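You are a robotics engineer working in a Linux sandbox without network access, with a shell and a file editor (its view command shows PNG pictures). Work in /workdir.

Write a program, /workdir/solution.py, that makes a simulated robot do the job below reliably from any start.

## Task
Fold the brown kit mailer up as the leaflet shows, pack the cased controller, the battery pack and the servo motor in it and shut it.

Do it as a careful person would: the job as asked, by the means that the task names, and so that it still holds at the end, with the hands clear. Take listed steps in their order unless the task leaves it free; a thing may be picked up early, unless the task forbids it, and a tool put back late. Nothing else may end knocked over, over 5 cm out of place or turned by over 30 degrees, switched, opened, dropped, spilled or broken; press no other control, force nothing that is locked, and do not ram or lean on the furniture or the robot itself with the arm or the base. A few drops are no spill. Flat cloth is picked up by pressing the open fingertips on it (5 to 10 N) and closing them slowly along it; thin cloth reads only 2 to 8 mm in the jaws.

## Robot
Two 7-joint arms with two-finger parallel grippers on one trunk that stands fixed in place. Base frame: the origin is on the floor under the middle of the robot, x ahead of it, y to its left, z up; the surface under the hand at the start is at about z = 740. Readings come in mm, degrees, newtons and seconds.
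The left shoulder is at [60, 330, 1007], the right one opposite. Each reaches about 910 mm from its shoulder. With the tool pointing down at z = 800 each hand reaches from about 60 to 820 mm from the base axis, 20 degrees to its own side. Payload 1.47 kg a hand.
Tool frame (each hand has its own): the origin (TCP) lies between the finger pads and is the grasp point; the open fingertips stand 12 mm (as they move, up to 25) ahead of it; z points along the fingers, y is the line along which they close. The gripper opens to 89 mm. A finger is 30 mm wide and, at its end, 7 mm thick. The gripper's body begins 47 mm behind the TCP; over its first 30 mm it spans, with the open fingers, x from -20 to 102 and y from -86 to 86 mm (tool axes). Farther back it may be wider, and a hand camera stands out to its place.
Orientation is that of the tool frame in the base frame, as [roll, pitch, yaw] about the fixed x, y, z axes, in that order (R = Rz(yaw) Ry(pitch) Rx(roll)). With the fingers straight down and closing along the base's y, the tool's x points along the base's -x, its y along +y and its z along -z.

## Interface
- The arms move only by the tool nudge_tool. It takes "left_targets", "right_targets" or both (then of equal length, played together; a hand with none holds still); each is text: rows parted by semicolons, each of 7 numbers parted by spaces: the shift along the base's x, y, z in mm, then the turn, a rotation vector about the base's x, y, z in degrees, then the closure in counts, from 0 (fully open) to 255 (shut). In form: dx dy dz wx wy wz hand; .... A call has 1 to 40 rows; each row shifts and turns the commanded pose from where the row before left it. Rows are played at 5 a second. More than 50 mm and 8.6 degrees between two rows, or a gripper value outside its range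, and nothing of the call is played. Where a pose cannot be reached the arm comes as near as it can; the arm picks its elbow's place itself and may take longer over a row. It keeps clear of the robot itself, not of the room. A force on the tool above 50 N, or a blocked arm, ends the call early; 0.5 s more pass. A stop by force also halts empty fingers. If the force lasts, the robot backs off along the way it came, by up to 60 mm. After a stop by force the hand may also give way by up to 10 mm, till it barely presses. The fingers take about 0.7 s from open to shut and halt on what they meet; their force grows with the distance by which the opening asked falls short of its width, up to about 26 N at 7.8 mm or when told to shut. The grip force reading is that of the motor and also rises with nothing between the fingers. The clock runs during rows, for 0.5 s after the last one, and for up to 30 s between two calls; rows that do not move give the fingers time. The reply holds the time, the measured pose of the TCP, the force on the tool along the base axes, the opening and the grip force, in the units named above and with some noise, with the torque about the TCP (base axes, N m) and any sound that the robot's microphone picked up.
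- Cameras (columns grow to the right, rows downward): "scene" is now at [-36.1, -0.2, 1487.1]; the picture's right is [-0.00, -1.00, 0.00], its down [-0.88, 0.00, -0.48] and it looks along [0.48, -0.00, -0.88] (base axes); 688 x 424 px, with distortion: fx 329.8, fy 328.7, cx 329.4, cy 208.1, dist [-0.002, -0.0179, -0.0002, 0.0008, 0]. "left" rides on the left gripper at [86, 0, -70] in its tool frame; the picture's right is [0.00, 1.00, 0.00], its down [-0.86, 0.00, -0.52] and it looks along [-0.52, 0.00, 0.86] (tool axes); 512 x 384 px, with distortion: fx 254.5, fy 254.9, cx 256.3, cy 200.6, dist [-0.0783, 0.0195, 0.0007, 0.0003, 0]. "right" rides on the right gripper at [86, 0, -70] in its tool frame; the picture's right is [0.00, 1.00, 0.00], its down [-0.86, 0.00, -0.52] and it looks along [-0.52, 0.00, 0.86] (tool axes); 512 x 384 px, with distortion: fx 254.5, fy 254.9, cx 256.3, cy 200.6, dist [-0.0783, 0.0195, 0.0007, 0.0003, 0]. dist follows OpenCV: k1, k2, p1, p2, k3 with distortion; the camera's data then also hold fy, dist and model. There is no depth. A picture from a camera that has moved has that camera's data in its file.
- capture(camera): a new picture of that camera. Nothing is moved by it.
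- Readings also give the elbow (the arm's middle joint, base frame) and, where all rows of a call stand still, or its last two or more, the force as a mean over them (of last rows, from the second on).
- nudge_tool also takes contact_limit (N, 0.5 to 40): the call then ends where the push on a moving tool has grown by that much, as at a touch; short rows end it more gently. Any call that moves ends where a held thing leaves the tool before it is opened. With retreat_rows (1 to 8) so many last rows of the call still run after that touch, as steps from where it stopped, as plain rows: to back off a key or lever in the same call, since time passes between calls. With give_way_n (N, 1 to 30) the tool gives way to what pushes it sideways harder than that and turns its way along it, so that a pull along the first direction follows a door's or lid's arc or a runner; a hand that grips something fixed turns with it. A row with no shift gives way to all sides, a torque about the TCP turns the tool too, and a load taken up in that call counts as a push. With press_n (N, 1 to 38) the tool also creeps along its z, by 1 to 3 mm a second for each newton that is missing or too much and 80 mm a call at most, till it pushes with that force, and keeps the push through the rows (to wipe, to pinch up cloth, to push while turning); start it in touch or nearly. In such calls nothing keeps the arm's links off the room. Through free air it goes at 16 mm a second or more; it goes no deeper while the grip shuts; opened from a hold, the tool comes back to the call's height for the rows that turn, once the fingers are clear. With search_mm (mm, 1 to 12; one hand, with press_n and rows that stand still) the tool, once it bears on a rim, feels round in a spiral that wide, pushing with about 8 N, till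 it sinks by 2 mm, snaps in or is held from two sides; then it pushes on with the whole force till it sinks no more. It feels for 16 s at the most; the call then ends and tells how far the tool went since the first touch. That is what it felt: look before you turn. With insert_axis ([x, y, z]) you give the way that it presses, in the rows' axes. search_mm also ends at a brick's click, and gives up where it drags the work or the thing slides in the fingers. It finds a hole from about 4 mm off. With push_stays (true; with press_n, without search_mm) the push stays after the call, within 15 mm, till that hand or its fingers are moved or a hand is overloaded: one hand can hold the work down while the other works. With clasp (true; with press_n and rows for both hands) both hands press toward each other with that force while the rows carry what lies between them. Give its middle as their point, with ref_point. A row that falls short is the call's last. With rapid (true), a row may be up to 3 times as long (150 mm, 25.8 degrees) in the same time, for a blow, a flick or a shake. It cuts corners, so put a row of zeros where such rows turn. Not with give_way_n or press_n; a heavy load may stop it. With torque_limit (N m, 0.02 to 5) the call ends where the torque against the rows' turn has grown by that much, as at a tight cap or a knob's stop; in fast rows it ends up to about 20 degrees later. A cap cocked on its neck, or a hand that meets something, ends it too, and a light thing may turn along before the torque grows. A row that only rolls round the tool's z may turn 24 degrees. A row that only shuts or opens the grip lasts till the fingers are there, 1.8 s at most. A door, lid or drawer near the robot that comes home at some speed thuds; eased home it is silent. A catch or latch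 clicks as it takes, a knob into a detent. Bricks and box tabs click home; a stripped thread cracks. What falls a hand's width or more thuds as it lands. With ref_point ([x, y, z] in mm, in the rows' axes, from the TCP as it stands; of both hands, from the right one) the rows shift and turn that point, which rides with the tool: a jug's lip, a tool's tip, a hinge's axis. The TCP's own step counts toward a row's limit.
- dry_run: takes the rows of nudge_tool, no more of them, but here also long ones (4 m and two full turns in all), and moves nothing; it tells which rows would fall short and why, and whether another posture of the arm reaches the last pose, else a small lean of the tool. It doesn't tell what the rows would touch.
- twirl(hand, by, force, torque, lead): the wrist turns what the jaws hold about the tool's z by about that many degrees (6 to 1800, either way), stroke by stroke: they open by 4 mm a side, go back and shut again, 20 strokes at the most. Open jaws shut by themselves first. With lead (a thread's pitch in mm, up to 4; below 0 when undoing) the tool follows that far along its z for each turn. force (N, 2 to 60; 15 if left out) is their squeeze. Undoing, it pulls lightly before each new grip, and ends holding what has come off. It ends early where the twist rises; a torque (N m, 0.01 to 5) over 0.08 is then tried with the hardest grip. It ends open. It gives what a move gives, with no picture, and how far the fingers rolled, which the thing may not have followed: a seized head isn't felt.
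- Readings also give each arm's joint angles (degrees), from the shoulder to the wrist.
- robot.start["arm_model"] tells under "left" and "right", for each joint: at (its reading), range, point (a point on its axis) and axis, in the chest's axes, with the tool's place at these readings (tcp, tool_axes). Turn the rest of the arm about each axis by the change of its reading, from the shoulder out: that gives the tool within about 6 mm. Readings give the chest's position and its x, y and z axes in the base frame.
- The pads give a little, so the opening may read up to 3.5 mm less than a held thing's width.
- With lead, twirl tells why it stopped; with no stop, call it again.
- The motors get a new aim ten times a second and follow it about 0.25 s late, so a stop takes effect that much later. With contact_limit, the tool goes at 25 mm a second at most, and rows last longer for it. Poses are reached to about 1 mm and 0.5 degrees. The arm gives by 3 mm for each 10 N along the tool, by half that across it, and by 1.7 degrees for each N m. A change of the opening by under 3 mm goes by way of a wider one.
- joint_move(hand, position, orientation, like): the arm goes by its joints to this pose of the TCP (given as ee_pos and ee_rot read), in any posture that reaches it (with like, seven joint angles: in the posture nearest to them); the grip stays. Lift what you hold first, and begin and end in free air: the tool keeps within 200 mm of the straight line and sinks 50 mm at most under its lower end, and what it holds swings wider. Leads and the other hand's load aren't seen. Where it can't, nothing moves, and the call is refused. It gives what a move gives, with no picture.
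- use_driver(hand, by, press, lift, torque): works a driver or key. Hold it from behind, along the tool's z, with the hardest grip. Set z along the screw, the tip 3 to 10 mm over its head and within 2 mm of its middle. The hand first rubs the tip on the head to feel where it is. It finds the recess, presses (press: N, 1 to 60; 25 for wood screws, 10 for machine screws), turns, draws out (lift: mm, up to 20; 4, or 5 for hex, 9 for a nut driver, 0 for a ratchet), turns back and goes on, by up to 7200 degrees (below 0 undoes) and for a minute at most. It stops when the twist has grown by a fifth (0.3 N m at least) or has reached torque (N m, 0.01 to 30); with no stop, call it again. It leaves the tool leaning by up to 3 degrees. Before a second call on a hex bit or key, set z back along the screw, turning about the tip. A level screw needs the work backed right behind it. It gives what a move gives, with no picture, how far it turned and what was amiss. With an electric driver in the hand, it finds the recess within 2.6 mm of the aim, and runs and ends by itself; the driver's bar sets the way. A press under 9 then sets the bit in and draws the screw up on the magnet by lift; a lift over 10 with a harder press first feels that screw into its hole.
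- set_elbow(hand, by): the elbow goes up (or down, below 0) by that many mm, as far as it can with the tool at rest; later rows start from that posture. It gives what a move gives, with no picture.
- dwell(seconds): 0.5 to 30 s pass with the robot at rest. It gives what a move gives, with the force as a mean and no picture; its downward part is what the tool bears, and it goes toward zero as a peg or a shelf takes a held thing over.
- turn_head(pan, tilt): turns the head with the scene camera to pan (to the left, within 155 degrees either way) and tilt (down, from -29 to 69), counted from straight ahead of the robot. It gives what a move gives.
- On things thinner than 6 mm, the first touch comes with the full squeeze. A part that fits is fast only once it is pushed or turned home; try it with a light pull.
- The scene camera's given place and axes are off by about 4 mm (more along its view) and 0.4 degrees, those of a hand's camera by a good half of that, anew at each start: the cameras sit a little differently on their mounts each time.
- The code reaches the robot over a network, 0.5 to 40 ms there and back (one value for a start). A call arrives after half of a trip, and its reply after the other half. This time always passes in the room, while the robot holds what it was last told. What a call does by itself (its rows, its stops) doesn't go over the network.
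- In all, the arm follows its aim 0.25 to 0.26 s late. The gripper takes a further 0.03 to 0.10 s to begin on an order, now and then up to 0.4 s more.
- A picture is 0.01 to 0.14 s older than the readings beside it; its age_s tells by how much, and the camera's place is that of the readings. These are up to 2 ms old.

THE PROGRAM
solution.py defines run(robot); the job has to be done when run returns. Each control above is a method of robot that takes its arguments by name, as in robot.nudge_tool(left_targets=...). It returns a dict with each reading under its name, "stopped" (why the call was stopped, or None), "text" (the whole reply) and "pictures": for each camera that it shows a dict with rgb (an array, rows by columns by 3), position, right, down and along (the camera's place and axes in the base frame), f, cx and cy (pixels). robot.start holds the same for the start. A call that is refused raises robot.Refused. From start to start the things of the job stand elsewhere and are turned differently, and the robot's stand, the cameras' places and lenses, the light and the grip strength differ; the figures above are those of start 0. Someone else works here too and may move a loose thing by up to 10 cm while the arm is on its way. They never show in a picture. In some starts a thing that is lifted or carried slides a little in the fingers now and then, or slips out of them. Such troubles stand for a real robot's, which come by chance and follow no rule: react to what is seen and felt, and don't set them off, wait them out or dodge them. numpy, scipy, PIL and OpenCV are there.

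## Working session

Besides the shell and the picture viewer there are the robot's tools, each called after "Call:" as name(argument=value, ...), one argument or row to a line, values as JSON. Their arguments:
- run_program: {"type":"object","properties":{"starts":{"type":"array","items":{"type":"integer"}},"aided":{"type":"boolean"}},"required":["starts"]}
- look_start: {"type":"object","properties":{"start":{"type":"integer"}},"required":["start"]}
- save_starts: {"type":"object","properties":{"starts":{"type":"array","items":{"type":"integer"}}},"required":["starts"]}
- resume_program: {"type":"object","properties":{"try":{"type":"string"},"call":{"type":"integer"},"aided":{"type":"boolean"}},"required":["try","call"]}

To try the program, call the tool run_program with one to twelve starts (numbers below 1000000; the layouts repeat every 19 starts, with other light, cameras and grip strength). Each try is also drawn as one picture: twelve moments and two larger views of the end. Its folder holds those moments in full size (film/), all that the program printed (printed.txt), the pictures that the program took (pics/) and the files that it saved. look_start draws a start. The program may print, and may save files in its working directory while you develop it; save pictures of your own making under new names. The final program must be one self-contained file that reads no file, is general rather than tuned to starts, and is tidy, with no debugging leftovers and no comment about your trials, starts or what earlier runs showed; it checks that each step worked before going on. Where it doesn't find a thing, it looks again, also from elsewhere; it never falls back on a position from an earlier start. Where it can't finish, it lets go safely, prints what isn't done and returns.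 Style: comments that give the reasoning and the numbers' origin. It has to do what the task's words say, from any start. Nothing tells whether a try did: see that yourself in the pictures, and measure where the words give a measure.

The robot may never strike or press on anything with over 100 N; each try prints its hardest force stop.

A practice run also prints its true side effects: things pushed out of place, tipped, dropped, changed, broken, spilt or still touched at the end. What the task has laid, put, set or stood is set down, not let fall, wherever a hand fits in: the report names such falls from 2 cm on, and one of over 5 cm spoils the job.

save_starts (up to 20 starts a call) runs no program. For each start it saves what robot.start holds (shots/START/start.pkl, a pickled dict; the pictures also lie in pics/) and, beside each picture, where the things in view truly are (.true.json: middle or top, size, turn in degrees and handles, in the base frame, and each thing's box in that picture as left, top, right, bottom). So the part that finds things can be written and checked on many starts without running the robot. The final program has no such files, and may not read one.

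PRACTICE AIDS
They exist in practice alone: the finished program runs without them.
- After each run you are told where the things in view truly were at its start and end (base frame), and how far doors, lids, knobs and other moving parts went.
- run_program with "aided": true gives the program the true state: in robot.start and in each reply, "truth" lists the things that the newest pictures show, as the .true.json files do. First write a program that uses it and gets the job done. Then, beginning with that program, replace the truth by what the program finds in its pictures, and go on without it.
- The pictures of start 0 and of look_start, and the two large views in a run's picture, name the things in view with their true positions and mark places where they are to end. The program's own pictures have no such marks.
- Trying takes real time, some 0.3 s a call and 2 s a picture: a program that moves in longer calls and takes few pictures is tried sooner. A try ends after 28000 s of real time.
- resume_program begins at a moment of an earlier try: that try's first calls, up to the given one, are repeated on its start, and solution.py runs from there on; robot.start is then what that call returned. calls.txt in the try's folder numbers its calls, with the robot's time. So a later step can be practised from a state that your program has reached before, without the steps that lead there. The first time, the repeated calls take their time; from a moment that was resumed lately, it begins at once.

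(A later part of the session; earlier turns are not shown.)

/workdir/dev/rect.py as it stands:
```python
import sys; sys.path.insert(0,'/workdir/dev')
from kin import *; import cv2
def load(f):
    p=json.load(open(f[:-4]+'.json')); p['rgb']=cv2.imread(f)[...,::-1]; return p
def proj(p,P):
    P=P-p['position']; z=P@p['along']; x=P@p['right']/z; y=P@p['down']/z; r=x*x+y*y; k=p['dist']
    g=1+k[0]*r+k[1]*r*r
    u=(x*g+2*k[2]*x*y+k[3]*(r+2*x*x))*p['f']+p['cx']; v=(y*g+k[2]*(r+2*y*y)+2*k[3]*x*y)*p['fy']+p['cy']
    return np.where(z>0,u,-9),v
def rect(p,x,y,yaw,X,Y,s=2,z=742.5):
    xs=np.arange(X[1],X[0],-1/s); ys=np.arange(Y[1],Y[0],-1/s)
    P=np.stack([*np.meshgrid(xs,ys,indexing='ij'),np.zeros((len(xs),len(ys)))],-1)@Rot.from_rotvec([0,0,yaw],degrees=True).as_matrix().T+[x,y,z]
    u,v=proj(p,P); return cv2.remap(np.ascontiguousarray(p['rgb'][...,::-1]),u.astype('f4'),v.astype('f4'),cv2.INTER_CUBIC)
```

```bash
cd /workdir; cat dev/core.py
```

```text
import re
from collections import namedtuple

import cv2
import numpy as np
from numpy.linalg import norm
from scipy.optimize import least_squares
from scipy.spatial.transform import Rotation

LEFT, RIGHT = 1, -1
NAME = {LEFT: "left", RIGHT: "right"}
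CARD, TABLE = 2.9, 740
HALF_X, HALF_Y, WALL = 56.5, 103.3, 65

Part = namedtuple("Part", "name colour coloured_area length width height")
CONTROLLER = Part("cased controller", "blue", 72 * 46, 72, 46, 18)
BATTERY = Part("battery pack", "green", 56 * 52, 56, 52, 17)
SERVO = Part("servo motor", "yellow", 32 * 15, 54, 43, 20)
PARTS = CONTROLLER, BATTERY, SERVO


def vec(*values):
    return np.array(values, float)


def sin(degrees):
    return np.sin(np.radians(degrees))


def cos(degrees):
    return np.cos(np.radians(degrees))


def turn(x=0.0, y=0.0, z=0.0):
    """Matrix of a rotation vector given in degrees."""
    return Rotation.from_rotvec([x, y, z], degrees=True).as_matrix()


def pose(x, y, z, cam, lean=(0, 0), gap=0, side=LEFT):
    """A hand's pose: the point between its fingertips, the azimuth on which its camera
    stands out, the lean of its body toward +x and +y, and the opening.
    With side=RIGHT the pose is mirrored in the plane y = 0."""
    return vec(x, side * y, z, side * cam, lean[0], side * lean[1], gap)


def shifted(p, x=0.0, y=0.0, z=0.0, gap=None):
    q = p + vec(x, y, z, 0, 0, 0, 0)
    if gap is not None:
        q[6] = gap
    return q


def attitude(p):
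    return turn(-p[5], p[4]) @ turn(z=p[3]) @ np.diag([1.0, -1.0, -1.0])


def tip_ahead(gap):
    """The fingers ride on 55 mm links: their tips are 12 mm (open) to 24.5 mm ahead of the TCP."""
    return np.sqrt(55.0 ** 2 - (gap / 2 - 9.0) ** 2) - 29.9


class Frame:
    """A level frame on the table, given in the robot's base frame."""

    def __init__(self, x, y, z, yaw):
        self.origin, self.yaw, self.axes = vec(x, y, z), yaw, turn(z=yaw)

    def to_base(self, p):
        return np.r_[self.origin + self.axes @ p[:3], p[3] + self.yaw, self.axes[:2, :2] @ p[4:6], p[6]]

    def from_base(self, p):
        return np.r_[(p[:3] - self.origin) @ self.axes, p[3] - self.yaw, p[4:6] @ self.axes[:2, :2], p[6]]


class Trouble(Exception):
    """A step did not work."""


class Arms:
    """Moves the fingertips along paths given in self.frame."""

    def __init__(self, robot):
        self.robot, self.reading = robot, robot.start
        self.frame = Frame(0, 0, 740, 0)
        self.heard = ""
        self.aim = {}
        for hand in NAME:
            self.aim[hand] = self._measured(hand, min(self.opening(hand), 89))

    def opening(self, hand):
        return self.reading[NAME[hand] + "_gripper_width"]

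    def _base_force(self, hand):
        name = NAME[hand]
        return np.array(self.reading.get(name + "_mean force", self.reading[name + "_ft_force"]))

    def force(self, hand):
        return self._base_force(hand) @ self.frame.axes

    @staticmethod
    def _unwrapped(hand, p):
        # The last joint cannot pass the azimuth at which the camera points back along the
        # forearm, some 145 degrees to the hand's own side, so azimuths are counted from there.
        p[3] = hand * ((hand * p[3] - 145) % 360 + 145)
        return p

    def _measured(self, hand, gap, unloaded=True):
        axes = Rotation.from_euler("xyz", self.reading[NAME[hand] + "_ee_rot"], degrees=True).as_matrix()
        tip = self.reading[NAME[hand] + "_ee_pos"] + axes[:, 2] * tip_ahead(gap)
        if unloaded:
            # The arm gives 0.3 mm/N along the tool and half that across it.
            tip = tip - axes @ (self._base_force(hand) @ axes * vec(0.15, 0.15, 0.3))
        up = -axes[:, 2]
        level = max(np.hypot(up[0], up[1]), 1e-9)
        lean = up[:2] / level * np.degrees(np.arctan2(level, up[2]))
        cam = turn(lean[1], -lean[0]) @ axes[:, 0]
        return self._unwrapped(hand, np.r_[tip, np.degrees(np.arctan2(cam[1], cam[0])), lean, gap])

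    def at(self, hand):
        """The pose that the hand was last told to take."""
        return self.frame.from_base(self.aim[hand])

    def tip(self, hand):
        """Where the fingertips really are."""
        return self.frame.from_base(self._measured(hand, self.opening(hand), unloaded=False))[:3]

    def _steps(self, hands, goals, step):
        """Cuts the way through the goals (goals by hands by 7) into the poses of single rows."""
        steps = [np.array([self.aim[hand] for hand in hands])]
        for goal in goals:
            change = goal - steps[-1]
            count = max(norm(change[:, :3], axis=1).max() / step, norm(change[:, 3:6], axis=1).max() / 7.5)
            steps += list(np.linspace(steps[-1], goal, max(int(np.ceil(count - 0.05)), 1) + 1)[1:])
        return np.array(steps[1:])

    @staticmethod
    def _row(p, q):
        before, after = attitude(p), attitude(q)
        shift = q[:3] - after[:, 2] * tip_ahead(q[6]) - p[:3] + before[:, 2] * tip_ahead(p[6])
        spin = Rotation.from_matrix(after @ before.T).as_rotvec(degrees=True)
        return "%.3f %.3f %.3f %.3f %.3f %.3f %d" % (*shift, *spin, round(255 * (1 - q[6] / 89)))

    def move_both(self, paths, step=28, rest=0, carrying=False, **options):
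        """Plays a path (a pose or a list of poses) for each hand, at most `step` mm a row,
        then `rest` still rows. Returns whether a contact_limit ended it."""
        paths = {hand: np.atleast_2d(path) for hand, path in paths.items()}
        steps = np.array([[self._unwrapped(hand, self.frame.to_base(path[min(i, len(path) - 1)]))
                           for hand, path in paths.items()] for i in range(max(map(len, paths.values())) + rest)])
        while len(steps):
            steps = self._steps(paths, steps, step)
            targets = {}
            for i, hand in enumerate(paths):
                way = [self.aim[hand], *steps[:40, i]]
                targets[NAME[hand] + "_targets"] = ";".join(map(self._row, way, way[1:]))
            self.reading = self.robot.nudge_tool(**targets, **options)
            self.heard += self.reading["text"]
            stopped, short = self.reading["stopped"], "out of reach" in self.reading["text"]
            last_row = re.search(r"in row (\d+)", stopped or "")
            played = min(max(int(last_row[1]), 1) if last_row else 40, len(steps))
            for i, hand in enumerate(paths):
                told = steps[played - 1, i]
                now = self._measured(hand, told[6], unloaded=not stopped)
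                at_rest = rest and played == len(steps) and norm(self.force(hand)) < 1.5
                # Rows are relative, so the aim is taken anew from the readings wherever they tell it.
                if stopped or short or at_rest:
                    self.aim[hand] = now
                else:
                    self.aim[hand] = np.r_[now[:3], told[3:]] if "press_n" in options else told
            steps = steps[played:]
            if stopped and "left the tool" in stopped and not carrying:
                continue  # card that gives way between the fingers reads like a lost load
            if short or (stopped and ("contact_limit" not in options or "left the tool" in stopped)):
                raise Trouble(stopped or "a pose is out of reach")
            if stopped:
                return True
        return False

    def move(self, hand, path, step=28, rest=0, **options):
        return self.move_both({hand: path}, step, rest, **options)

    def press(self, hand, newtons, along=(0, 0, -1), path=None, step=28, rest=6):
        """Pushes with a set force, standing still or along a short path."""
        axis = self.frame.axes @ along / np.linalg.norm(along)
        self.move(hand, self.at(hand) if path is None else path, step, rest,
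                  press_n=newtons, insert_axis=axis.tolist())

    def unwind(self, hand):
        """Brings an arm to its plain posture: elbow up and the last joint in mid range."""
        self.reading = self.robot.joint_move(hand=NAME[hand], position=[420, hand * 300, 1020],
                                             orientation=[180, 0, 0], like=[5, -20, 0, 128, 0, 72, 5])
        self.aim[hand] = self._measured(hand, self.aim[hand][6])
```

```bash
cd /workdir; cat dev/vision.py
```

```text
# ---------------------------------------------------------------- the mailer's shape

def _panels():
    """The blank, measured from pictures of it. X runs from the middle of the base to the lid
    and Y to the left. Each panel is a convex outline with the creases between it and the base;
    a crease is (name, the axis that crosses it, its place on that axis)."""
    def strip(x0, x1, y0, y1):
        return [(x0, y0), (x1, y0), (x1, y1), (x0, y1)]

    front, back = [("front", 0, -HALF_X)], [("back", 0, HALF_X)]
    lid = [("lid", 0, HALF_X + WALL)] + back
    flap = [(230.5, 88), (268, 88), (283, 82), (288.6, 68)]
    panels = [(strip(-HALF_X, HALF_X, -HALF_Y, HALF_Y), []), (strip(-121, -HALF_X, -100, 100), front),
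              (strip(HALF_X, 121.5, -100, 100), back), (strip(121.5, 230.5, -92, 92), lid),
              (flap + [(x, -y) for x, y in flap], [("flap", 0, 230.5)] + lid)]
    ear = np.array([(58.5, 100), (118, 100), (118, 128), (104, 152), (58.5, 152)])
    wing = [(226, 92), (205, 147), (172, 147), (145, 132), (128, 110), (123, 92)]
    for side, name in NAME.items():
        outer = [(name + " outer", 1, side * HALF_Y)]
        top = [(name + " top", 1, side * 168.3)] + outer
        panels += [(np.array(outline) * (1, side), creases) for outline, creases in (
            (ear * (-1, 1), [(name + " front ear", 1, side * 100)] + front),
            (ear, [(name + " back ear", 1, side * 100)] + back),
            (wing, [(name + " wing", 1, side * 92)] + lid),
            (strip(-HALF_X, HALF_X, HALF_Y, 168.3), outer), (strip(-HALF_X, HALF_X, 168.3, 175.2), top),
            (strip(-52, 52, 175.2, 238), [(name + " inner", 1, side * 175.2)] + top))]
    return panels


PANELS = _panels()


def corners(state):
    """The corners of both faces of each panel in the base frame, for a dict of the mailer's
    x, y, yaw and crease angles."""
    solids, axes = [], turn(z=state["yaw"])
    for outline, creases in PANELS:
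        p = np.array([(x, y, z) for x, y in outline for z in (-CARD / 2, CARD / 2)])
        for name, axis, place in creases:
            angle = state.get(name, 0) * np.sign(place)
            u, z = p[:, axis] - place, p[:, 2].copy()
            p[:, axis], p[:, 2] = place + u * cos(angle) - z * sin(angle), u * sin(angle) + z * cos(angle)
        solids.append(p @ axes.T + vec(state["x"], state["y"], TABLE + CARD / 2))
    return solids


# ---------------------------------------------------------------- pictures

class View:
    """One picture with the lens's distortion taken out. `state` holds, under (camera, 0..5),
    how far the camera sits off its given place (mm) and axes (degrees)."""

    def __init__(self, camera, picture):
        self.camera = camera
        self.position = np.array(picture["position"])
        self.axes = np.array([picture["right"], picture["down"], picture["along"]])
        self.focal, self.centre = vec(picture["f"], picture["fy"]), vec(picture["cx"], picture["cy"])
        lens = np.array([[picture["f"], 0, picture["cx"]], [0, picture["fy"], picture["cy"]], [0, 0, 1]])
        self.rgb = cv2.undistort(np.float32(picture["rgb"]), lens, np.array(picture["dist"], float))
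        # (R - G) / (R + G) is about +0.1 on card, -0.13 on the green table and 0 on the robot.
        # It is counted from the table's own value, which takes out the camera's colour cast.
        smooth = cv2.GaussianBlur(self.rgb, (0, 0), 0.7)
        redness = (smooth[..., 0] - smooth[..., 1]) / (smooth[..., 0] + smooth[..., 1] + 10)
        redness -= np.median(np.r_[redness[abs(redness + 0.13) < 0.07], -0.13])
        self.card, self.table = redness > 0.16, abs(redness) < 0.07

    def project(self, points, state):
        error = [state.get((self.camera, i), 0) for i in range(6)]
        q = (points - self.position) @ self.axes.T @ turn(*error[3:]) + error[:3]
        return q[..., :2] / np.maximum(q[..., 2:], 1) * self.focal + self.centre

    @staticmethod
    def sample(image, pixels):
        return cv2.remap(np.float32(image), np.float32(pixels), None, cv2.INTER_LINEAR)

    def plan(self, image, state, middle, half, mm):
        """The image laid on a level square round `middle`: rows run along x, columns along y."""
        steps = np.arange(-half, half + mm / 2, mm)
        grid = np.stack(np.meshgrid(steps, steps, 0, indexing="ij"), -1)[:, :, 0]
        return self.sample(image, self.project(grid + middle, state))

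    def silhouette(self, state):
        mask = np.zeros(self.card.shape, np.uint8)
        for solid in corners(state):
            cv2.fillConvexPoly(mask, cv2.convexHull(np.int32(16 * self.project(solid, state))), 1, shift=4)
        return mask

    def edges(self, state, reach):
        """Seeks the border of card and table within `reach` mm of the expected outline. Gives, for
        each find, the two corners of its edge, the share of the way between them, the edge's normal
        (in mm per pixel) and the pixel."""
        solids, probes, first = corners(state), [], 0
        points = np.vstack(solids)
        pixels = self.project(points, state)
        scale = (points - self.position) @ self.axes[2] / self.focal[0]
        for solid in solids:
            hull = first + cv2.convexHull(np.float32(pixels[first:first + len(solid)]), returnPoints=False)[:, 0]
            first += len(solid)
            for i, j in zip(hull, np.roll(hull, -1)):
                if min(scale[i], scale[j]) > 0.1 and norm(pixels[j] - pixels[i]) > 3:
                    probes += [(i, j, w) for w in np.linspace(0, 1, int(norm(points[j] - points[i]) / 5) + 1)[1:-1]]
        i, j, w = np.reshape(probes, (-1, 3)).T
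        i, j, w = i.astype(int), j.astype(int), w[:, None]
        along = pixels[j] - pixels[i]
        normal, at = along[:, ::-1] * (1, -1) / norm(along, axis=1, keepdims=True), pixels[i] + w * along
        size = (scale[i] + scale[j])[:, None] / 2
        steps = np.arange(-24, 24.1, 0.5)
        lines = at[:, None] + steps[:, None] * normal[:, None]
        red, card, table = (self.sample(image, lines) for image in (self.rgb @ vec(1, -1, 0), self.card, self.table))
        # The border lies where the colour is midway between that 2.5 pixels to either side.
        excess = red[:, 5:-5] - (red[:, :-10] + red[:, 10:]) / 2
        offset = steps[5:-6] + 0.5 * excess[:, :-1] / np.maximum(excess[:, :-1] - excess[:, 1:], 1e-6)
        good = (excess[:, :-1] > 0) & (excess[:, 1:] <= 0) & (card[:, :-11] > 0.9) & (table[:, 10:-1] > 0.9)
        good &= (abs(offset) * size < reach + size) & (self.sample(self.silhouette(state), lines[:, [52, 55]]).sum(1, keepdims=True) < 0.3)
        best = np.argmax(good * (1000 + red[:, 3:-8] - red[:, 8:-3]), axis=1)
        found = at + np.take_along_axis(offset, best[:, None], 1) * normal
        return [x[good.any(1)] for x in (i, j, w, normal * size, found)]


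def fit(views, state, free, reaches=(12, 6, 3)):
    """Adjusts the entries of `state` named in `free` (with the spread expected of each) until the
    mailer's outline lies on the pictures. Gives the new state and the length of outline matched."""
    names, spread = list(free), vec(*free.values())
    prior = values = vec(*[state.get(name, 0) for name in names])

    def misses(values):
        trial = {**state, **dict(zip(names, values))}
        points, parts = np.vstack(corners(trial)), []
        for view, (i, j, w, normal, found) in zip(views, finds):
            pixels = view.project(points, trial)
            parts.append((((1 - w) * pixels[i] + w * pixels[j] - found) * normal).sum(1))
        return np.concatenate(parts)

    for reach in reaches:
        finds = [view.edges(state, reach) for view in views]
        soft = reach / 4
        values = least_squares(lambda v: np.r_[soft * np.arctan(misses(v) / soft) / 2, (v - prior) / spread],
                               values, x_scale=spread, ftol=1e-4).x
        state = {**state, **dict(zip(names, values))}
    return state, 5 * (abs(misses(values)) < 2).sum()


def blobs(mask):
    """The outlines in a mask as arrays of (row, column), the largest first."""
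    outlines = cv2.findContours(np.uint8(mask), cv2.RETR_EXTERNAL, cv2.CHAIN_APPROX_NONE)[0]
    return [np.ascontiguousarray(o[:, 0, ::-1]) for o in sorted(outlines, key=cv2.contourArea, reverse=True)]


def seek_mailer(view, state):
    """Slides and turns the mailer's shape over the whole table till card is inside and table round it."""
    middle, best = vec(450, 0, TABLE), (-np.inf,)
    seen = view.plan(np.float32(view.card) - view.table, state, middle, 600, 4)
    for yaw in range(-90, 91, 4):
        shape = view.plan(view.silhouette({**state, "yaw": yaw}), state, vec(state["x"], state["y"], TABLE), 340, 4)
        ring = cv2.dilate(shape, np.ones((11, 11))) - shape
        score = cv2.filter2D(seen, -1, shape / (shape.sum() + 1) - ring / (ring.sum() + 1))
        best = max(best, (score.max(), *np.unravel_index(score.argmax(), score.shape), yaw))
    return {**state, "x": middle[0] - 600 + 4 * best[1], "y": middle[1] - 600 + 4 * best[2], "yaw": best[3]}


def crease_angle(view, state, name):
    """The angle of one crease that best explains the picture; the expected one where it cannot tell."""
    seen = np.float32(view.card) - view.table
    return max(range(0, 111, 5),
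               key=lambda angle: (seen * view.silhouette({**state, name: angle})).sum() - abs(angle - state[name]))


def table_outline(view, state):
    middle = vec(600, 0, TABLE)
    green = cv2.morphologyEx(view.plan(view.table, state, middle, 900, 3), cv2.MORPH_OPEN, np.ones((7, 7)))
    parts = [part for part in blobs(green > 0.5) if cv2.contourArea(part) > 5000]
    return np.float32(3 * cv2.convexHull(np.vstack(parts))[:, 0] - 900 + middle[:2])


def spots_like(view, state, part, near, within):
    """Yields (x, y, direction of the long side) for whatever has the part's colour and size."""
    mm, middle = (2 if view.camera == "scene" else 0.5), vec(*near[:2], TABLE + part.height)
    red, green, blue = np.moveaxis(view.plan(view.rgb, state, middle, within, mm) + 8, 2, 0)
    colour = {"blue": (blue > 1.35 * green) & (blue > 1.8 * red),
              "green": (green > 1.35 * blue) & (green > 1.45 * red),
              "yellow": (green > 1.75 * blue) & (red > green) & (green > 50)}[part.colour]
    size = int(6 / mm) | 1
    for outline in blobs(cv2.morphologyEx(np.uint8(colour), cv2.MORPH_CLOSE, np.ones((size, size)))):
        hull = cv2.convexHull(outline)
        if not 0.5 < cv2.contourArea(hull) * mm ** 2 / part.coloured_area < 1.9:
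            continue
        # Each part bears a long label along its long side: the yellow itself, or a white one.
        inside = cv2.fillConvexPoly(np.zeros(colour.shape, np.uint8), np.ascontiguousarray(hull[..., ::-1]), 1)
        white = cv2.erode(inside, np.ones((size, size))) & (red > 0.8 * green) & (red > 1.8 * np.median(red[inside > 0]))
        labels = blobs(cv2.morphologyEx(white, cv2.MORPH_CLOSE, np.ones((3, 3))))
        if labels and cv2.contourArea(labels[0]) * mm ** 2 > 250 and part.colour != "yellow":
            hull = labels[0]
        centre, sides, angle = cv2.minAreaRect(hull)
        yield vec(*(middle[:2] - within + mm * vec(*centre)), angle + 90 * (sides[1] > sides[0]))
```

```bash
cd /workdir; cat dev/stages.py
```

```text
def home(side, cam):
    return pose(-20, 270, 200, cam, side=side)


def rise(a, hand, z):
    p = a.at(hand)
    if p[2] < z:
        a.move(hand, shifted(p, z=z - p[2]))


def hold_down(a, hand, p, newtons=20, above=90):
    """p: pose with z = 0"""
    axes = attitude(p)
    z = CARD + 15 * abs(axes[2, 0]) + (p[6] / 2 + 7) * abs(axes[2, 1])
    a.move(hand, [shifted(p, z=above), shifted(p, z=z + 12), shifted(p, z=z + 2)], rest=1)
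    a.press(hand, newtons, axes[:, 2] + vec(0, 0, -1), rest=8)


def catch_edge(a, hand, p, inward):
    """p: pose (z = 0) in which the outer finger's pad touches the edge"""
    p = shifted(p, *(-3 * inward))
    a.move(hand, [shifted(p, z=60), shifted(p, z=15), shifted(p, z=5)], rest=1)
    a.press(hand, 2, rest=6)
    a.press(hand, 2, path=shifted(a.at(hand), *(6 * inward)), step=1, rest=2)


def let_go(a, hand, z=60):
    p = a.at(hand)
    a.move(hand, [shifted(p, z=2, gap=min(p[6] + 8, 89)), shifted(p, *(-z * attitude(p)[:, 2]), gap=min(p[6] + 8, 89))], step=12)


def lift_edge(a, hand, inward, radius, start, end, newtons):
    """Follows an edge along its arc while pushing it toward the hinge."""
    angles = start + np.r_[0, 0, 0, 0, 0, 0.2, 0.4, 0.8, 1.5, np.linspace(2.5, end - start, int((end - start) * radius / 230))]
    for part in (angles[:17], angles[16:]):
        p, t0 = a.at(hand), part[0]
        path = [shifted(p, *(radius * (cos(t0) - cos(t)) * inward + vec(0, 0, radius * (sin(t) - sin(t0))))) for t in part[1:]]
        a.press(hand, newtons, inward - vec(0, 0, 0.8 * sin(t0)), path, rest=2)


def front_wall(a, s):
    """s: the hand that holds"""
    h = -s
    a.move_both({s: pose(80, 120, 220, 0, (22, 0), 70, s), h: pose(-91, 160, 220, -90, (-3, 0), 60, h)})
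    hold_down(a, s, pose(82, 20 * h, 0, 0, (22, 0), 70), 24)
    catch_edge(a, h, pose(-91, 26, 0, -90, (-3, 0), 60, h), vec(1, 0, 0))
    lift_edge(a, h, vec(1, 0, 0), 177.5, 0, 30, 10)
    a.move(h, a.at(h), rest=15)

    def blade(x, z):
        return pose(x - 7, 26, z, -90, (-8, 0), side=h)
    a.move(h, [shifted(a.at(h), -25, 0, -30), shifted(a.at(h), -55, 0, -35), blade(-135, 45), blade(-125, 7)], step=12)
    a.press(h, 8, (1, 0, 0))
    lift_edge(a, h, vec(1, 0, 0), 177.5, 6, 38, 8)
    a.move(h, a.at(h), rest=10)
    trace(a, h, [blade(-74, 96), blade(-62, 96), blade(-43, 88), [blade(-45, 70), blade(-43, 55)]], step=4)

    def on_wall(t, r):
        return blade(-HALF_X - r * cos(t) - 1.5 * sin(t), 1.5 + r * sin(t) - 1.5 * cos(t))
    a.move(h, [on_wall(120, 53), on_wall(135, 51), on_wall(142, 49)], step=5)
    a.press(h, 14, vec(0.45, 0, -0.9), rest=39)
    a.move(h, [on_wall(t, 50) for t in (135, 120, 105, 90, 75)] + [blade(-88, 55), blade(-88, 120)], step=8)
    let_go(a, s, 100)


def pinch_front(a, hand, y, lean=0, z=24):
    p = pose(-HALF_X - 1, y, z + 15 * sin(lean), 90, (0, lean), 30, hand)
    a.move(hand, [shifted(p, z=80), p])
    a.move(hand, shifted(p, gap=0))


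def unpinch(a, hand):
    p = a.at(hand)
    a.move(hand, [shifted(p, gap=24), shifted(p, z=80, gap=24)])


def slide(a, hand, x, y):
    p = a.at(hand)
    a.frame = Frame(x, y, a.frame.origin[2], 0)
    a.move(hand, p, step=12)


def set_square(a, hand, x, y):
    pinch_front(a, hand, -20, z=32)
    slide(a, hand, x, y)
    a.press(hand, 5, rest=14)


def back_wall(a, s):
    """s: the hand that lifts"""
    h = -s

    def behind(t, r, y=-20, off=0, lean=0):
        return pose(HALF_X + r * cos(t) + 8.5, y, 1.5 + r * sin(t) - off, 90, (lean, 0), 0, s)
    a.move(s, [pose(240, 109, 100, 90, side=s), pose(240, 109, 6, 90, (5, 0), 0, s)], rest=1)
    a.press(s, 5, (-1, 0, 0), rest=10)
    lift_edge(a, s, vec(-1, 0, 0), 170, 9, 38, 5)
    p = a.at(s)
    trace(a, s, [shifted(p, 170 * (cos(t) - cos(38)), 0, 170 * (sin(t) - sin(38)) - 0.25 * (t - 38)) for t in (50, 62, 74, 86, 98, 104)], step=14)
    a.move(s, [pose(170, 109, 135, 90, side=s), pose(265, 109, 120, 90, (-5, 0), side=s)], step=20)
    unpinch(a, h)
    a.move_both({h: pose(0, 205, 110, 90, (0, 0), 80, h), s: pose(265, 40, 120, 90, (-5, 0), side=s)})
    hold_down(a, h, pose(0, 207, 0, 90, (0, 3), 80, h), 20)
    locate(a)
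    trace(a, s, [behind(50, 232, 40, 25), behind(60, 232, 40, 25), behind(75, 232, 30, 25), behind(90, 232, 20, 25), behind(105, 205, 0), behind(120, 190), behind(130, 140), behind(136, 100), behind(140, 70), behind(142, 60)], step=14)
    a.move(s, a.at(s), rest=39)
    trace(a, s, [behind(t, r) for t, r in ((130, 100), (122, 150), (115, 215), (100, 215), (85, 215), (72, 215))], step=14)
    a.move(s, [shifted(a.at(s), z=50), pose(60, 220, 250, 90, side=s)])
    let_go(a, h, 100)
    snap(a)


def ears(a, w):
    def rear_pad(x, y, z, lean):
        return pose(x - 18, y, z, 90, (0, lean), 36, w)

    def blade(x, y, z=22):
        return pose(x, y, z, 90, (0, 12), 0, w)
    back = [rear_pad(78, 148, 20, 33), rear_pad(48, 146, 20, 33), rear_pad(22, 134, 20, 30), rear_pad(17, 112, 18, 18), rear_pad(17, 90, 16, 12), rear_pad(17, 66, 16, 12)]
    front = [blade(-84, 148), blade(-45, 146), blade(-24, 130), blade(-19, 108), blade(-19, 66)]
    a.move(w, [rear_pad(78, 185, 90, 33), rear_pad(78, 180, 22, 33)])
    snap(a, NAME[w], 'scene')
    trace(a, w, back, step=8)
    a.move(w, a.at(w), rest=12)
    a.move(w, back[:1:-1] + [blade(-10, 180), blade(-84, 185)], step=12)
    snap(a, NAME[w], 'scene')
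    a.move(w, front, step=8, rest=12)
    a.move(w, front[:1:-1] + [blade(-30, 160, 90)], step=12)
    snap(a, NAME[w], 'scene')


def pinch_flap(a, hand):
    def at(x, y, z, gap, lean=0):
        return pose(x, y, z, 90, (lean, 8), gap, hand)
    rise(a, hand, 120)
    a.move(hand, [at(-10, 190, 200, 0), at(175, 170, 205, 0), at(175, 55, 200, 0), at(120, 55, 205, 0)])
    a.move(hand, [at(60, 55, 212, 0), at(90, 55, 222, 0), at(90, 55, 245, 20)], step=12)
    a.move(hand, [at(70, 55, 245, 80)] * 4 + [at(70, 55, 208, 80), at(28, 55, 208, 66, -6)], step=15)
    a.move(hand, [at(40, 55, 208, 30, -6), at(49, 55, 208, 8, -6), at(50, 55, 208, 0, -6)], step=6, rest=3)


def side_wall(a, w):
    def under(t, cam, lean, deep=18, x=-22):
        half = 15 * abs(sin(cam)) + 7 * abs(cos(cam))
        return pose(x, HALF_Y + 134 * cos(t) - deep * sin(lean) + half * cos(lean),
                    1.5 + 134 * sin(t) - deep * cos(lean) - half * sin(lean), cam, (0, lean), 0, w)

    def jaws(inner, outer, z, lean=0):
        return pose(-20, (inner + outer) / 2, z, -180, (-7, lean), outer - inner, w)
    level = a.at(-w)
    tilted = level + pose(0, 26, 4.5, 0, (0, 7), 0, -w)
    a.move_both({-w: [level, tilted], w: [pose(-10, 270, 100, -90, (0, 15), 0, w), shifted(under(16, -90, 40, 14, -10), y=20 * w)]})
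    a.move(w, [under(16, -90, 40, 14, -10), under(25, -90, 40, 16, -10), under(35, -90, 40, 16, -10)], step=8)
    a.move_both({-w: level, w: under(45, -90, 35, 18, -10)}, step=8)
    a.move(w, [under(60, -120, 22), under(75, -150, 10), under(90, -180, 0, 22)], step=8)
    a.move(w, [jaws(100, 100, 110), jaws(86, 100, 104), jaws(74, 106, 95), jaws(66, 114, 85), jaws(62, 114, 72)], step=6)
    a.move(w, [jaws(62, 114, 60), jaws(64, 106, 48), jaws(68, 106, 34), jaws(72, 108, 18, -4)], step=5)
    a.move(w, [jaws(80, 108, 18, -4), jaws(88, 108, 19, -4), jaws(94, 107, 20, -3), jaws(100, 100, 20)], step=2, rest=5)
    snap(a, NAME[w], 'scene')
    seat(a, w)


def seat(a, w):
    def jaws(inner, outer, z, lean=0):
        return pose(-20, (inner + outer) / 2, z, -180, (-7, lean), outer - inner, w)
    a.move(w, [jaws(85, 115, 20)] * 4 + [jaws(85, 115, 85), jaws(100, 100, 82), jaws(100, 100, 73)], step=15, rest=2)
    a.press(w, 12, rest=10)
    a.move(w, jaws(100, 100, 100), rest=1)
    snap(a, NAME[w], 'scene')


def pack(a, hand, item, width, y, lean, name):
    box = a.frame
    while True:
        x0, y0, yaw = item
        cam = min((yaw + 180 * k for k in range(-2, 3)), key=lambda c: abs(hand * c + 60))
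        a.frame = Frame(x0, y0, box.origin[2], cam)
        z = 9 if lean else 13
        grip = pose(4, 0, z, 0, (10, 0), width + 24)
        rise(a, hand, 60)
        a.move(hand, [shifted(grip, z=100), shifted(grip, z=40)], rest=1)
        a.move(hand, grip, step=5, contact_limit=4)
        t = [t for t in snap(a, NAME[hand])['truth'] if t['name'] == name][0]
        item = (*t['centre'][:2], t['yaw'])
        if np.hypot(item[0] - x0, item[1] - y0) < 5:
            break
    a.move(hand, shifted(grip, gap=width - 12), rest=3)
    a.move(hand, shifted(a.at(hand), z=90), carrying=True)
    a.frame = box
    # The thing was taken with the hand leaning 10 degrees toward its camera
    down = pose(-6, y, CARD + z + width / 2 * sin(lean), -180, (-10, -lean), width - 12, hand)
    up = -attitude(down)[:, 2] * vec(0, 1, 1)
    a.move(hand, [shifted(down, y=hand * 150, z=90), shifted(down, *(90 * up)), shifted(down, *(15 * up))], rest=1, carrying=True)
    snap(a, NAME[hand])
    a.move(hand, shifted(down, z=-1), step=2, contact_limit=3, carrying=True)
    here = a.at(hand)
    a.move(hand, shifted(here, gap=a.opening(hand) + (6 if lean else 3.5)), rest=3)
    a.move(hand, [shifted(a.at(hand), *(30 * up)), shifted(a.at(hand), *(90 * up))], step=12, rest=1)
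    r = snap(a, NAME[hand])
    for t in r['truth']:
        if not t['name'].startswith('brown'): print(t['name'], box.from_base(np.r_[t['centre'], 0, 0, 0, 0])[:3], t['yaw'], t['tilt'])
    a.move(hand, shifted(a.at(hand), y=hand * 290))


def from_side(x, y, z, gap, hand, roll=0):
    return pose(x, y, z, 90 - roll, (0, 80), gap, hand)


def on_flap(hand, roll, gap, y=62):
    bend = roll - min(12, roll / 2)
    return pose(HALF_X - 2 - 36 * sin(bend), y, 176 + 36 * cos(bend), 90 - roll, (0, 90), gap, hand)


def fold_flap(a, w):
    a.move(w, [on_flap(w, 0, 50, 190), on_flap(w, 0, 50)], rest=1)
    a.move(w, [on_flap(w, 0, 8)] * 3 + [on_flap(w, t, 8) for t in (30, 60, 92)], rest=10)
    a.move(w, [on_flap(w, t, 8) for t in (70, 50)] + [on_flap(w, 50, 24)] * 3 + [on_flap(w, 50, 24, 170)])


def fold_wing(a, w):
    def jaws(front, rear, y):
        return from_side((front + rear) / 2, y, 135, rear - front, w)
    way = [jaws(84, 84, 190), jaws(84, 84, 126), jaws(45, 45, 126), jaws(28, 50, 116), jaws(26, 76, 100), jaws(26, 76, 48)]
    a.move(w, way[:2])
    trace(a, w, way[2:] + [jaws(37.5, 58, 48)], step=8)
    a.move(w, a.at(w), rest=10)
    snap(a, NAME[w], 'scene')
    a.move(w, [way[-1]] * 3 + [jaws(20, 70, 100), jaws(20, 70, 170)], step=10)
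    snap(a, NAME[w], 'scene')


def shut(a, w):
    def jaws(front, rear):
        span = rear - front
        return pose((front[0] + rear[0]) / 2, 0, (front[1] + rear[1]) / 2, 90,
                    (-np.degrees(np.arctan2(span[1], span[0])), 0), norm(span), w)

    def tent(lid, flap, r, lean, slack=0):
        front = vec(-109 * sin(lid) - r * sin(lid + flap) + 1.5 * cos(lid + flap),
                    109 * cos(lid) + r * cos(lid + flap) + 1.5 * sin(lid + flap))
        gap = (1.5 - front @ vec(cos(lid), sin(lid))) / cos(lid - lean) + slack
        front += vec(HALF_X, 66.5)
        return jaws(front, front + gap * vec(cos(lean), sin(lean)))
    stop = pose(62, 0, 54, -90, (38, 42), 0, -w)
    first = tent(1, 42, 33, 0, 28)
    rise(a, w, 110)
    a.move(-w, [shifted(stop, 40, -w * 200, 60), shifted(stop, 35, -w * 120, 10), shifted(stop, 35), shifted(stop, 8)], rest=1)
    a.move(w, [pose(-110, 60, 130, 90, side=w), shifted(first, -130, w * 30, 45), shifted(first, z=45), shifted(first, z=2)], rest=1)
    snap(a, NAME[w], 'scene')
    a.move(-w, stop, step=4)
    trace(a, w, [tent(4, 60, 35, 0, 25), tent(8, 77, 37, 0, 22), tent(15, 90, 38, 0, 18), tent(25, 102, 38, 5, 10), tent(35, 110, 38, 10, 5), tent(43, 114, 36, 15)], step=8)
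    slack = a.tip(-w)[0] - 63 + a.at(w)[0] - a.tip(w)[0]
    print(slack)
    trace(a, w, [shifted(p, slack) for p in (tent(47, 114, 36, 17), tent(57, 114, 35, 20), tent(65, 111, 32, 20), tent(73, 104, 24, 20))], step=5)
    snap(a, NAME[w], 'scene')
    trace(a, w, [jaws(vec(-74, 76), vec(-22, 86)), jaws(vec(-80, 70), vec(-28, 74)), jaws(vec(-80, 68), vec(-28, 68)), jaws(vec(-80, 64), vec(-28, 64))], step=4)
    a.move(w, a.at(w), rest=20)
    snap(a, NAME[w], 'scene')
    trace(a, w, [shifted(a.at(w), z=z) for z in (6, 15, 40)], step=4)
    a.move(-w, shifted(stop, 35), step=4, rest=30)
    snap(a, NAME[w], 'scene')
```

```bash
cd /workdir; cat dev/harness.py; cat dev/mk.sh; cat dev/l.sh; cat dev/x.py; echo ----; cat dev/fake.py; echo ----; cat dev/kin.py
```

```text
import builtins, traceback
np.set_printoptions(precision=1,suppress=True,linewidth=200)
_LOG=open('log.txt','w')
def print(*a,**k): builtins.print(*a,**k,file=_LOG,flush=True)
SH={'front wall':'F','back wall':'B','lid':'lid','tuck flap':'tk','left front ear':'lfe','right front ear':'rfe','left back ear':'lbe','right back ear':'rbe','left outer wall':'lo','left wall top':'lt','left inner wall':'li','right outer wall':'ro','right wall top':'rt','right inner wall':'ri','left lid wing':'lw','right lid wing':'rw'}
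_prev={}; _J=open('joints.txt','w')
def angles(r,full=False):
    T={t['name']:t for t in r.get('truth',[])}; o=[]
    for k,v in SH.items():
        t=T.get('brown kit mailer '+k)
        if t and (abs(t['now']-_prev.get(v,0))>.7 or full): o.append('%s=%.0f'%(v,t['now'])); _prev[v]=t['now']
    m=T.get('brown kit mailer')
    if m:
        s='box(%d %d %d y%.0f t%s)'%(*m['centre'],m['yaw']+90,m['tilt'])
        if s!=_prev.get('box') or full: o.append(s)
        _prev['box']=s
    return ' '.join(o)
def f3(v,n=0): return '('+' '.join('%.*f'%(n,x) for x in v)+')'
_mb=Arms.move_both
def _move_both(s,paths,*a,**k):
    try: return _mb(s,paths,*a,**k)
    finally:
        fr=[f for f in traceback.extract_stack()[:-1] if f.name not in('move','press','move_both')][-1]
        r=s.reading
        x=[l[:200] for l in r['text'].split('\n') if any(w in l for w in('reach','sound','click','heard','thud'))]
        print('%d t%.0f %s'%(s.robot.n,r['t'],fr.name[:10]),*['%s%s F%s'%(NAME[h][0],f3(s.tip(h)),f3(s.force(h),1))+(' w%.1f'%s.opening(h) if abs(s.opening(h)-s.aim[h][6])>1 else '') for h in paths],angles(r),(r['stopped'] or '')[:70],*x)
Arms.move_both=_move_both
class Counted:
    def __init__(s,r,n): s.r=r; s.n=n; s.start=r.start; s.Refused=r.Refused
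    def __getattr__(s,k):
        def f(**kw):
            s.n+=1; r=getattr(s.r,k)(**kw)
            if 'left_joint angles' in r: builtins.print(s.n,*r['left_joint angles'],*r['right_joint angles'],file=_J,flush=True)
            return r
        return f
def snap(a,*cams):
    for c in cams or ('scene',): r=a.robot.capture(camera=c); cv2.imwrite('s%d.png'%a.robot.n,r['pictures'][c]['rgb'][...,::-1]); print('%d snap'%a.robot.n,c,angles(r,True))
    return r
def locate(a,new=True):
    r=snap(a) if new else a.reading
    T={t['name']:t for t in r['truth']}; m=T['brown kit mailer']
    a.frame=Frame(*m['centre'][:2],740,(m['yaw']+180)%180-90)
    return T
def trace(a,hand,path,step=28,rest=2,**k):
    for p in path: a.move(hand,p,step,rest,**k)
#!/bin/bash
# usage: mk.sh first_call_number "python statements" [extra file]
cd /workdir; cat dev/core.py dev/stages.py dev/harness.py $3 > solution.py
cat >> solution.py <<E2
def run(robot):
    a=Arms(Counted(robot,$1))
    try:
        $2
    except Exception: print(traceback.format_exc()[-500:]); snap(a)
E2
#!/bin/bash
cd /workdir; d=$(ls -d runs/* | tail -1); echo $d; cut -c1-210 $d/log.txt | tail -n ${1:-200}
def ex(a,T):
    it=lambda n:(*T[n]['centre'][:2],T[n]['yaw'])
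    pack(a,RIGHT,it('cased controller'),46,55,16,'cased controller')
    pack(a,LEFT,it('battery pack'),52,53,16,'battery pack')
    pack(a,LEFT,it('servo motor'),43,-3,0,'servo motor')
def ex2(a):
    a.unwind(LEFT); a.unwind(RIGHT); locate(a)
    pinch_front(a,RIGHT,60,12); locate(a); fold_wing(a,LEFT)
    a.move(LEFT,pose(-60,200,120,90)); unpinch(a,RIGHT); a.move(RIGHT,pose(-60,200,120,90,side=RIGHT))
    pinch_front(a,LEFT,60,12); locate(a); fold_wing(a,RIGHT); fold_flap(a,RIGHT); unpinch(a,LEFT)
    locate(a); shut(a,LEFT)
----
import sys,traceback; sys.path.insert(0,'/workdir/dev')
from kin import *
exec(open('/workdir/dev/core.py').read()); exec(open('/workdir/dev/stages.py').read())
def snap(*a): return {"truth":[]}
def locate(*a): pass
def trace(a,hand,path,step=28,rest=2,**k):
    for p in path: a.move(hand,p,step)
_mb=Arms.move_both
def mb(s,*a,**k):
    fr=[f for f in traceback.extract_stack()[:-1] if f.filename=='<string>' and f.name not in('move','press','move_both','<module>')]
    s.robot.tag='%s:%d'%(fr[0].name,fr[0].lineno) if fr else ''
    return _mb(s,*a,**k)
Arms.move_both=mb
for n in eval(sys.argv[1]):
    m=truth(n)['brown kit mailer']; yaw=(m['yaw']+180)%180-90
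    f=Fake(n); a=Arms(f); a.frame=Frame(*m['centre'][:2],740,yaw); a.unwind(1); a.unwind(-1); s=1 if yaw>0 else -1
    exec(sys.argv[2])
    L=f.log; c=min(L,key=lambda x:x[2]); e=max(L,key=lambda x:x[1]); j=max(L,key=lambda x:max(abs(x[5][6]),abs(x[6][6])))
    Q=np.array([x[5] for x in L]+[x[6] for x in L])
    print(n,a.frame.origin[:2],a.frame.yaw,'clear %.0f %s-%s %s'%(c[2],c[3],c[4],c[0]),'| J7 %.0f %s'%(max(abs(j[5][6]),abs(j[6][6])),j[0]),'| J4 %.0f..%.0f J6 %.0f..%.0f J5 %.0f J2 %.0f'%(Q[:,3].min(),Q[:,3].max(),Q[:,5].min(),Q[:,5].max(),abs(Q[:,4]).max(),Q[:,1].max()),'| IK %.3f %s'%(e[1],e[0]) if e[1]>2e-3 else '')
----
import numpy as np,pickle
from scipy.spatial.transform import Rotation as Rot
np.set_printoptions(precision=1,suppress=True,linewidth=200)
M=pickle.load(open('/workdir/shots/1/start.pkl','rb'))['arm_model']
CH=np.array([0,0,1007.])
def fk(h,q):
    m=M[h]; R=np.eye(3); t=np.zeros(3); P=[];A=[]
    for i in range(7):
        p=np.array(m['point'][i]); a=np.array(m['axis'][i]); P.append(R@p+t+CH); A.append(R@a)
        r=Rot.from_rotvec(a*np.radians(q[i]-m['at'][i])).as_matrix()
        t=t+R@(p-r@p); R=R@r
    return R@m['tcp']+t+CH, R@np.array(m['tool_axes']).T, np.array(P), np.array(A)
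def ik(h,q,p,R,j3=None,n=60):
    q=np.array(q,float); rg=np.array(M[h]['range'])
    for _ in range(n):
        t,r,P,A=fk(h,q)
        e=np.r_[(p-t)/300,Rot.from_matrix(R@r.T).as_rotvec()]
        J=np.r_[np.cross(A,t-P).T/300,A.T]
        if j3 is not None: J=np.r_[J,[[0,0,1,0,0,0,0]]]; e=np.r_[e,np.radians(j3-q[2])]
        if np.abs(e).max()<1e-4: break
        d=J.T@np.linalg.solve(J@J.T+1e-4*np.eye(len(e)),e); d*=min(1,.3/np.abs(d).max())
        q=q+np.degrees(d); q[:6]=np.clip(q[:6],rg[:6,0],rg[:6,1])
    return q,np.abs(e).max()

def tip_ahead(g): return np.sqrt(55.0**2-(g/2-9.0)**2)-29.9
def spheres(h,q,gap):
    """rough sphere model: centre, radius, part"""
    t,R,P,A=fk(h,q); o=[]
    def seg(a,b,r,n,name):
        for u in np.linspace(0,1,n): o.append((a+(b-a)*u,r,name))
    f=A[4]*np.sign(A[4]@(P[4]-P[3]))
    seg(P[0]-[0,0,267],P[0],70,4,'base'); seg(P[1],P[2],65,5,'upper'); seg(P[3],P[4]-f*190,58,5,'elbow')
    seg(P[4]-f*190,P[4],45,8,'fore'); seg(P[4]-A[5]*25,P[4]+A[5]*25,45,3,'wr5')
    z=R[:,2]; seg(P[6]-z*115,P[6],43,6,'wr6'); seg(P[6],t-z*100,42,3,'body')
    for y in(-25,0,25): o.append((t+R@[0,y,-68],24,'palm'))
    for s in(-1,1):
        ta=tip_ahead(gap); o.append((t+R@[0,s*(gap/2+21),ta-61],15,'knuckle')); o.append((t+R@[0,s*(gap/2+8),ta-42],12,'finger')); o.append((t+R@[0,s*(gap/2+2),ta-12],12,'finger'))
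    o.append((t+R@[-52,0,-100],23,'plug')); o.append((t+R@[-52,0,-125],23,'plug'))
    o.append((t+R@[84,0,-72],28,'cam')); o.append((t+R@[50,0,-90],15,'cam'))
    return np.array([x[0] for x in o]),np.array([x[1] for x in o],float),[x[2] for x in o]
def clearance(ql,qr,gl,gr):
    a,ra,na=spheres('left',ql,gl); b,rb,nb=spheres('right',qr,gr)
    D=np.linalg.norm(a[:,None]-b[None],axis=2)-ra[:,None]-rb[None]
    i,j=np.unravel_index(D.argmin(),D.shape); return D[i,j],na[i],nb[j]
class Fake:
    Refused=Exception
    def __init__(s,n):
        st=pickle.load(open(f'/workdir/shots/{n}/start.pkl','rb'))
        s.q={h:np.array(st[h+'_joint angles'],float) for h in M}; s.g={h:89 for h in M}
        s.T={h:fk(h,s.q[h])[:2] for h in M}; s.start=s.read(); s.log=[]; s.tag=''
    def read(s):
        r=dict(t=0,stopped=None,text='')
        for h in M: r.update({h+'_ee_pos':s.T[h][0],h+'_ee_rot':Rot.from_matrix(s.T[h][1]).as_euler('xyz',degrees=True),h+'_ft_force':[0,0,0],h+'_gripper_width':s.g[h],h+'_joint angles':s.q[h],h+'_finger_force':0})
        return r
    def joint_move(s,hand,position,orientation,like):
        s.T[hand]=(np.array(position,float),Rot.from_euler('xyz',orientation,degrees=True).as_matrix()); s.q[hand]=ik(hand,like,*s.T[hand])[0]; return s.read()
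    def dwell(s,seconds): return s.read()
    def nudge_tool(s,**k):
        rows={h:np.array([r.split() for r in k[h+'_targets'].split(';')],float) for h in M if h+'_targets' in k}
        n=len(next(iter(rows.values()))); acc=0
        for i in range(n):
            for h,r in rows.items():
                assert np.linalg.norm(r[i,:3])<=50 and (np.linalg.norm(r[i,3:6])<=8.6 or abs(r[i,3:6]@s.T[h][1][:,2])>.999*np.linalg.norm(r[i,3:6])),r[i]
                s.T[h]=(s.T[h][0]+r[i,:3],Rot.from_rotvec(r[i,3:6],degrees=True).as_matrix()@s.T[h][1]); s.g[h]=89*(1-r[i,6]/255)
                acc+=np.linalg.norm(r[i,:3])+2*np.linalg.norm(r[i,3:6])
            if acc<35 and (i<n-1 or acc==0): continue
            acc=0; e=0
            for h in rows:
                s.q[h],e1=ik(h,s.q[h],*s.T[h],n=12); e=max(e,e1)
            s.log.append((s.tag,e,*clearance(s.q['left'],s.q['right'],s.g['left'],s.g['right']),s.q['left'].copy(),s.q['right'].copy()))
        return s.read()
import json,glob
def truth(n):
    T={}
    for f in glob.glob(f'/workdir/shots/{n}/pics/*.true.json'):
        d=json.load(open(f)); d=d if isinstance(d,list) else d.get('things',d)
        for t in d: T[t['name']]=t
    return T
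```

```bash
cd /workdir; cat dev/vt.py; cat dev/vt1.py; cat dev/crop.py; cat dev/y.py; ls runs | tail -20; ls runs/049*/ ; cat runs/049*/printed.txt | tail -30
```

```text
import sys,time; sys.path.insert(0,'/workdir/dev')
from rect import *
exec(open('/workdir/dev/core.py').read()); exec(open('/workdir/dev/vision.py').read())
def view(f): return View(f.split('_')[-1][:-4],load(f))
def draw(v,st,reach=3,k=2,crop=None):
    im=cv2.resize(np.uint8(255*(v.rgb[...,::-1]/255).clip(0,1)**.7),None,fx=k,fy=k,interpolation=cv2.INTER_CUBIC)
    for s in corners(st): cv2.polylines(im,[cv2.convexHull(np.int32(16*((v.project(s,st)+.5)*k-.5)))],True,(255,255,0),1,cv2.LINE_AA,4)
    for p in v.edges(st,reach)[4]: cv2.circle(im,tuple(np.int32(16*((p+.5)*k-.5))),24,(0,0,255),-1,cv2.LINE_AA,4)
    return im
CAM={(c,i):(s if i<3 else s/10) for c,s in (('scene',3),('left',1.8),('right',1.8)) for i in range(6)}
exec(open('/workdir/dev/vt.py').read())
for n in range(38):
    T=truth(n); m=T['brown kit mailer']; v=view(f'shots/{n}/pics/000_scene.png'); t=time.time()
    st=seek_mailer(v,dict(x=420,y=0,yaw=0)); st,l=fit([v],st,dict(x=20,y=20,yaw=5,**{})|{k:s for k,s in CAM.items() if k[0]=='scene'})
    tb=table_outline(v,st); o=[]
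    for p in PARTS:
        f=[q for q in spots_like(v,st,p,(500,0),700) if cv2.pointPolygonTest(tb,tuple(q[:2]),False)>0]; q=T[p.name]
        o.append(' '.join('%3.0f %3.0f %3.0f'%(*(g[:2]-q['centre'][:2]),(g[2]-q['yaw']+90)%180-90) for g in f) or '    none   ')
    print(n,'%3.0f %3.0f %4.1f'%(st['x']-m['centre'][0],st['y']-m['centre'][1],st['yaw']-m['yaw']-90),l,tb.min(0).astype(int),tb.max(0).astype(int),' | '.join(o))
#!/usr/bin/env python3
# usage: crop.py out cols files...  scene pictures cropped around the box, hand pictures whole
import cv2,numpy as np,sys,os
out,cols=sys.argv[1],int(sys.argv[2]); ims=[]
for f in sys.argv[3:]:
    a=cv2.imread(f)
    if a.shape[1]==688: a=a[120:255,225:405]
    else: a=a[::-1,::-1]
    a=cv2.resize(a,(440,330),interpolation=cv2.INTER_CUBIC)
    a=(255*(a/255.)**0.7).astype('uint8')
    cv2.putText(a,os.path.basename(f)[:-4],(3,14),0,0.5,(0,255,255),1); ims.append(a)
while len(ims)%cols: ims.append(ims[0]*0)
cv2.imwrite(out,np.vstack([np.hstack(ims[i:i+cols]) for i in range(0,len(ims),cols)]))
def ex(a):
    a.unwind(LEFT); a.unwind(RIGHT)
    a.move_both({h:pose(300,450,260,0,side=h) for h in NAME},step=45,rest=1)
    locate(a); x,y,_=a.frame.origin; box=a.frame; a.frame=Frame(x,y,740,box.yaw/2)
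    for cam in (90,-90):
        a.move_both({h:pose(20,190,190,cam,(0,0),89,h) for h in NAME},step=45,rest=2); snap(a,'left','right')
034_start7
035_start7
036_start7
037_start7
038_start7
039_start7
040_start7
041_start7
042_start7
043_start7
044_start7
045_start7
046_start7
047_start7
048_start7
049_start7
051_start0
051_start11
051_start15
051_start2
calls.txt
film
film.png
joints.txt
log.txt
pics
printed.txt
s260.png
s264.png
s265.png
s277.png
s278.png
s284.png
s285.png
s290.png
s291.png
solution.py
```

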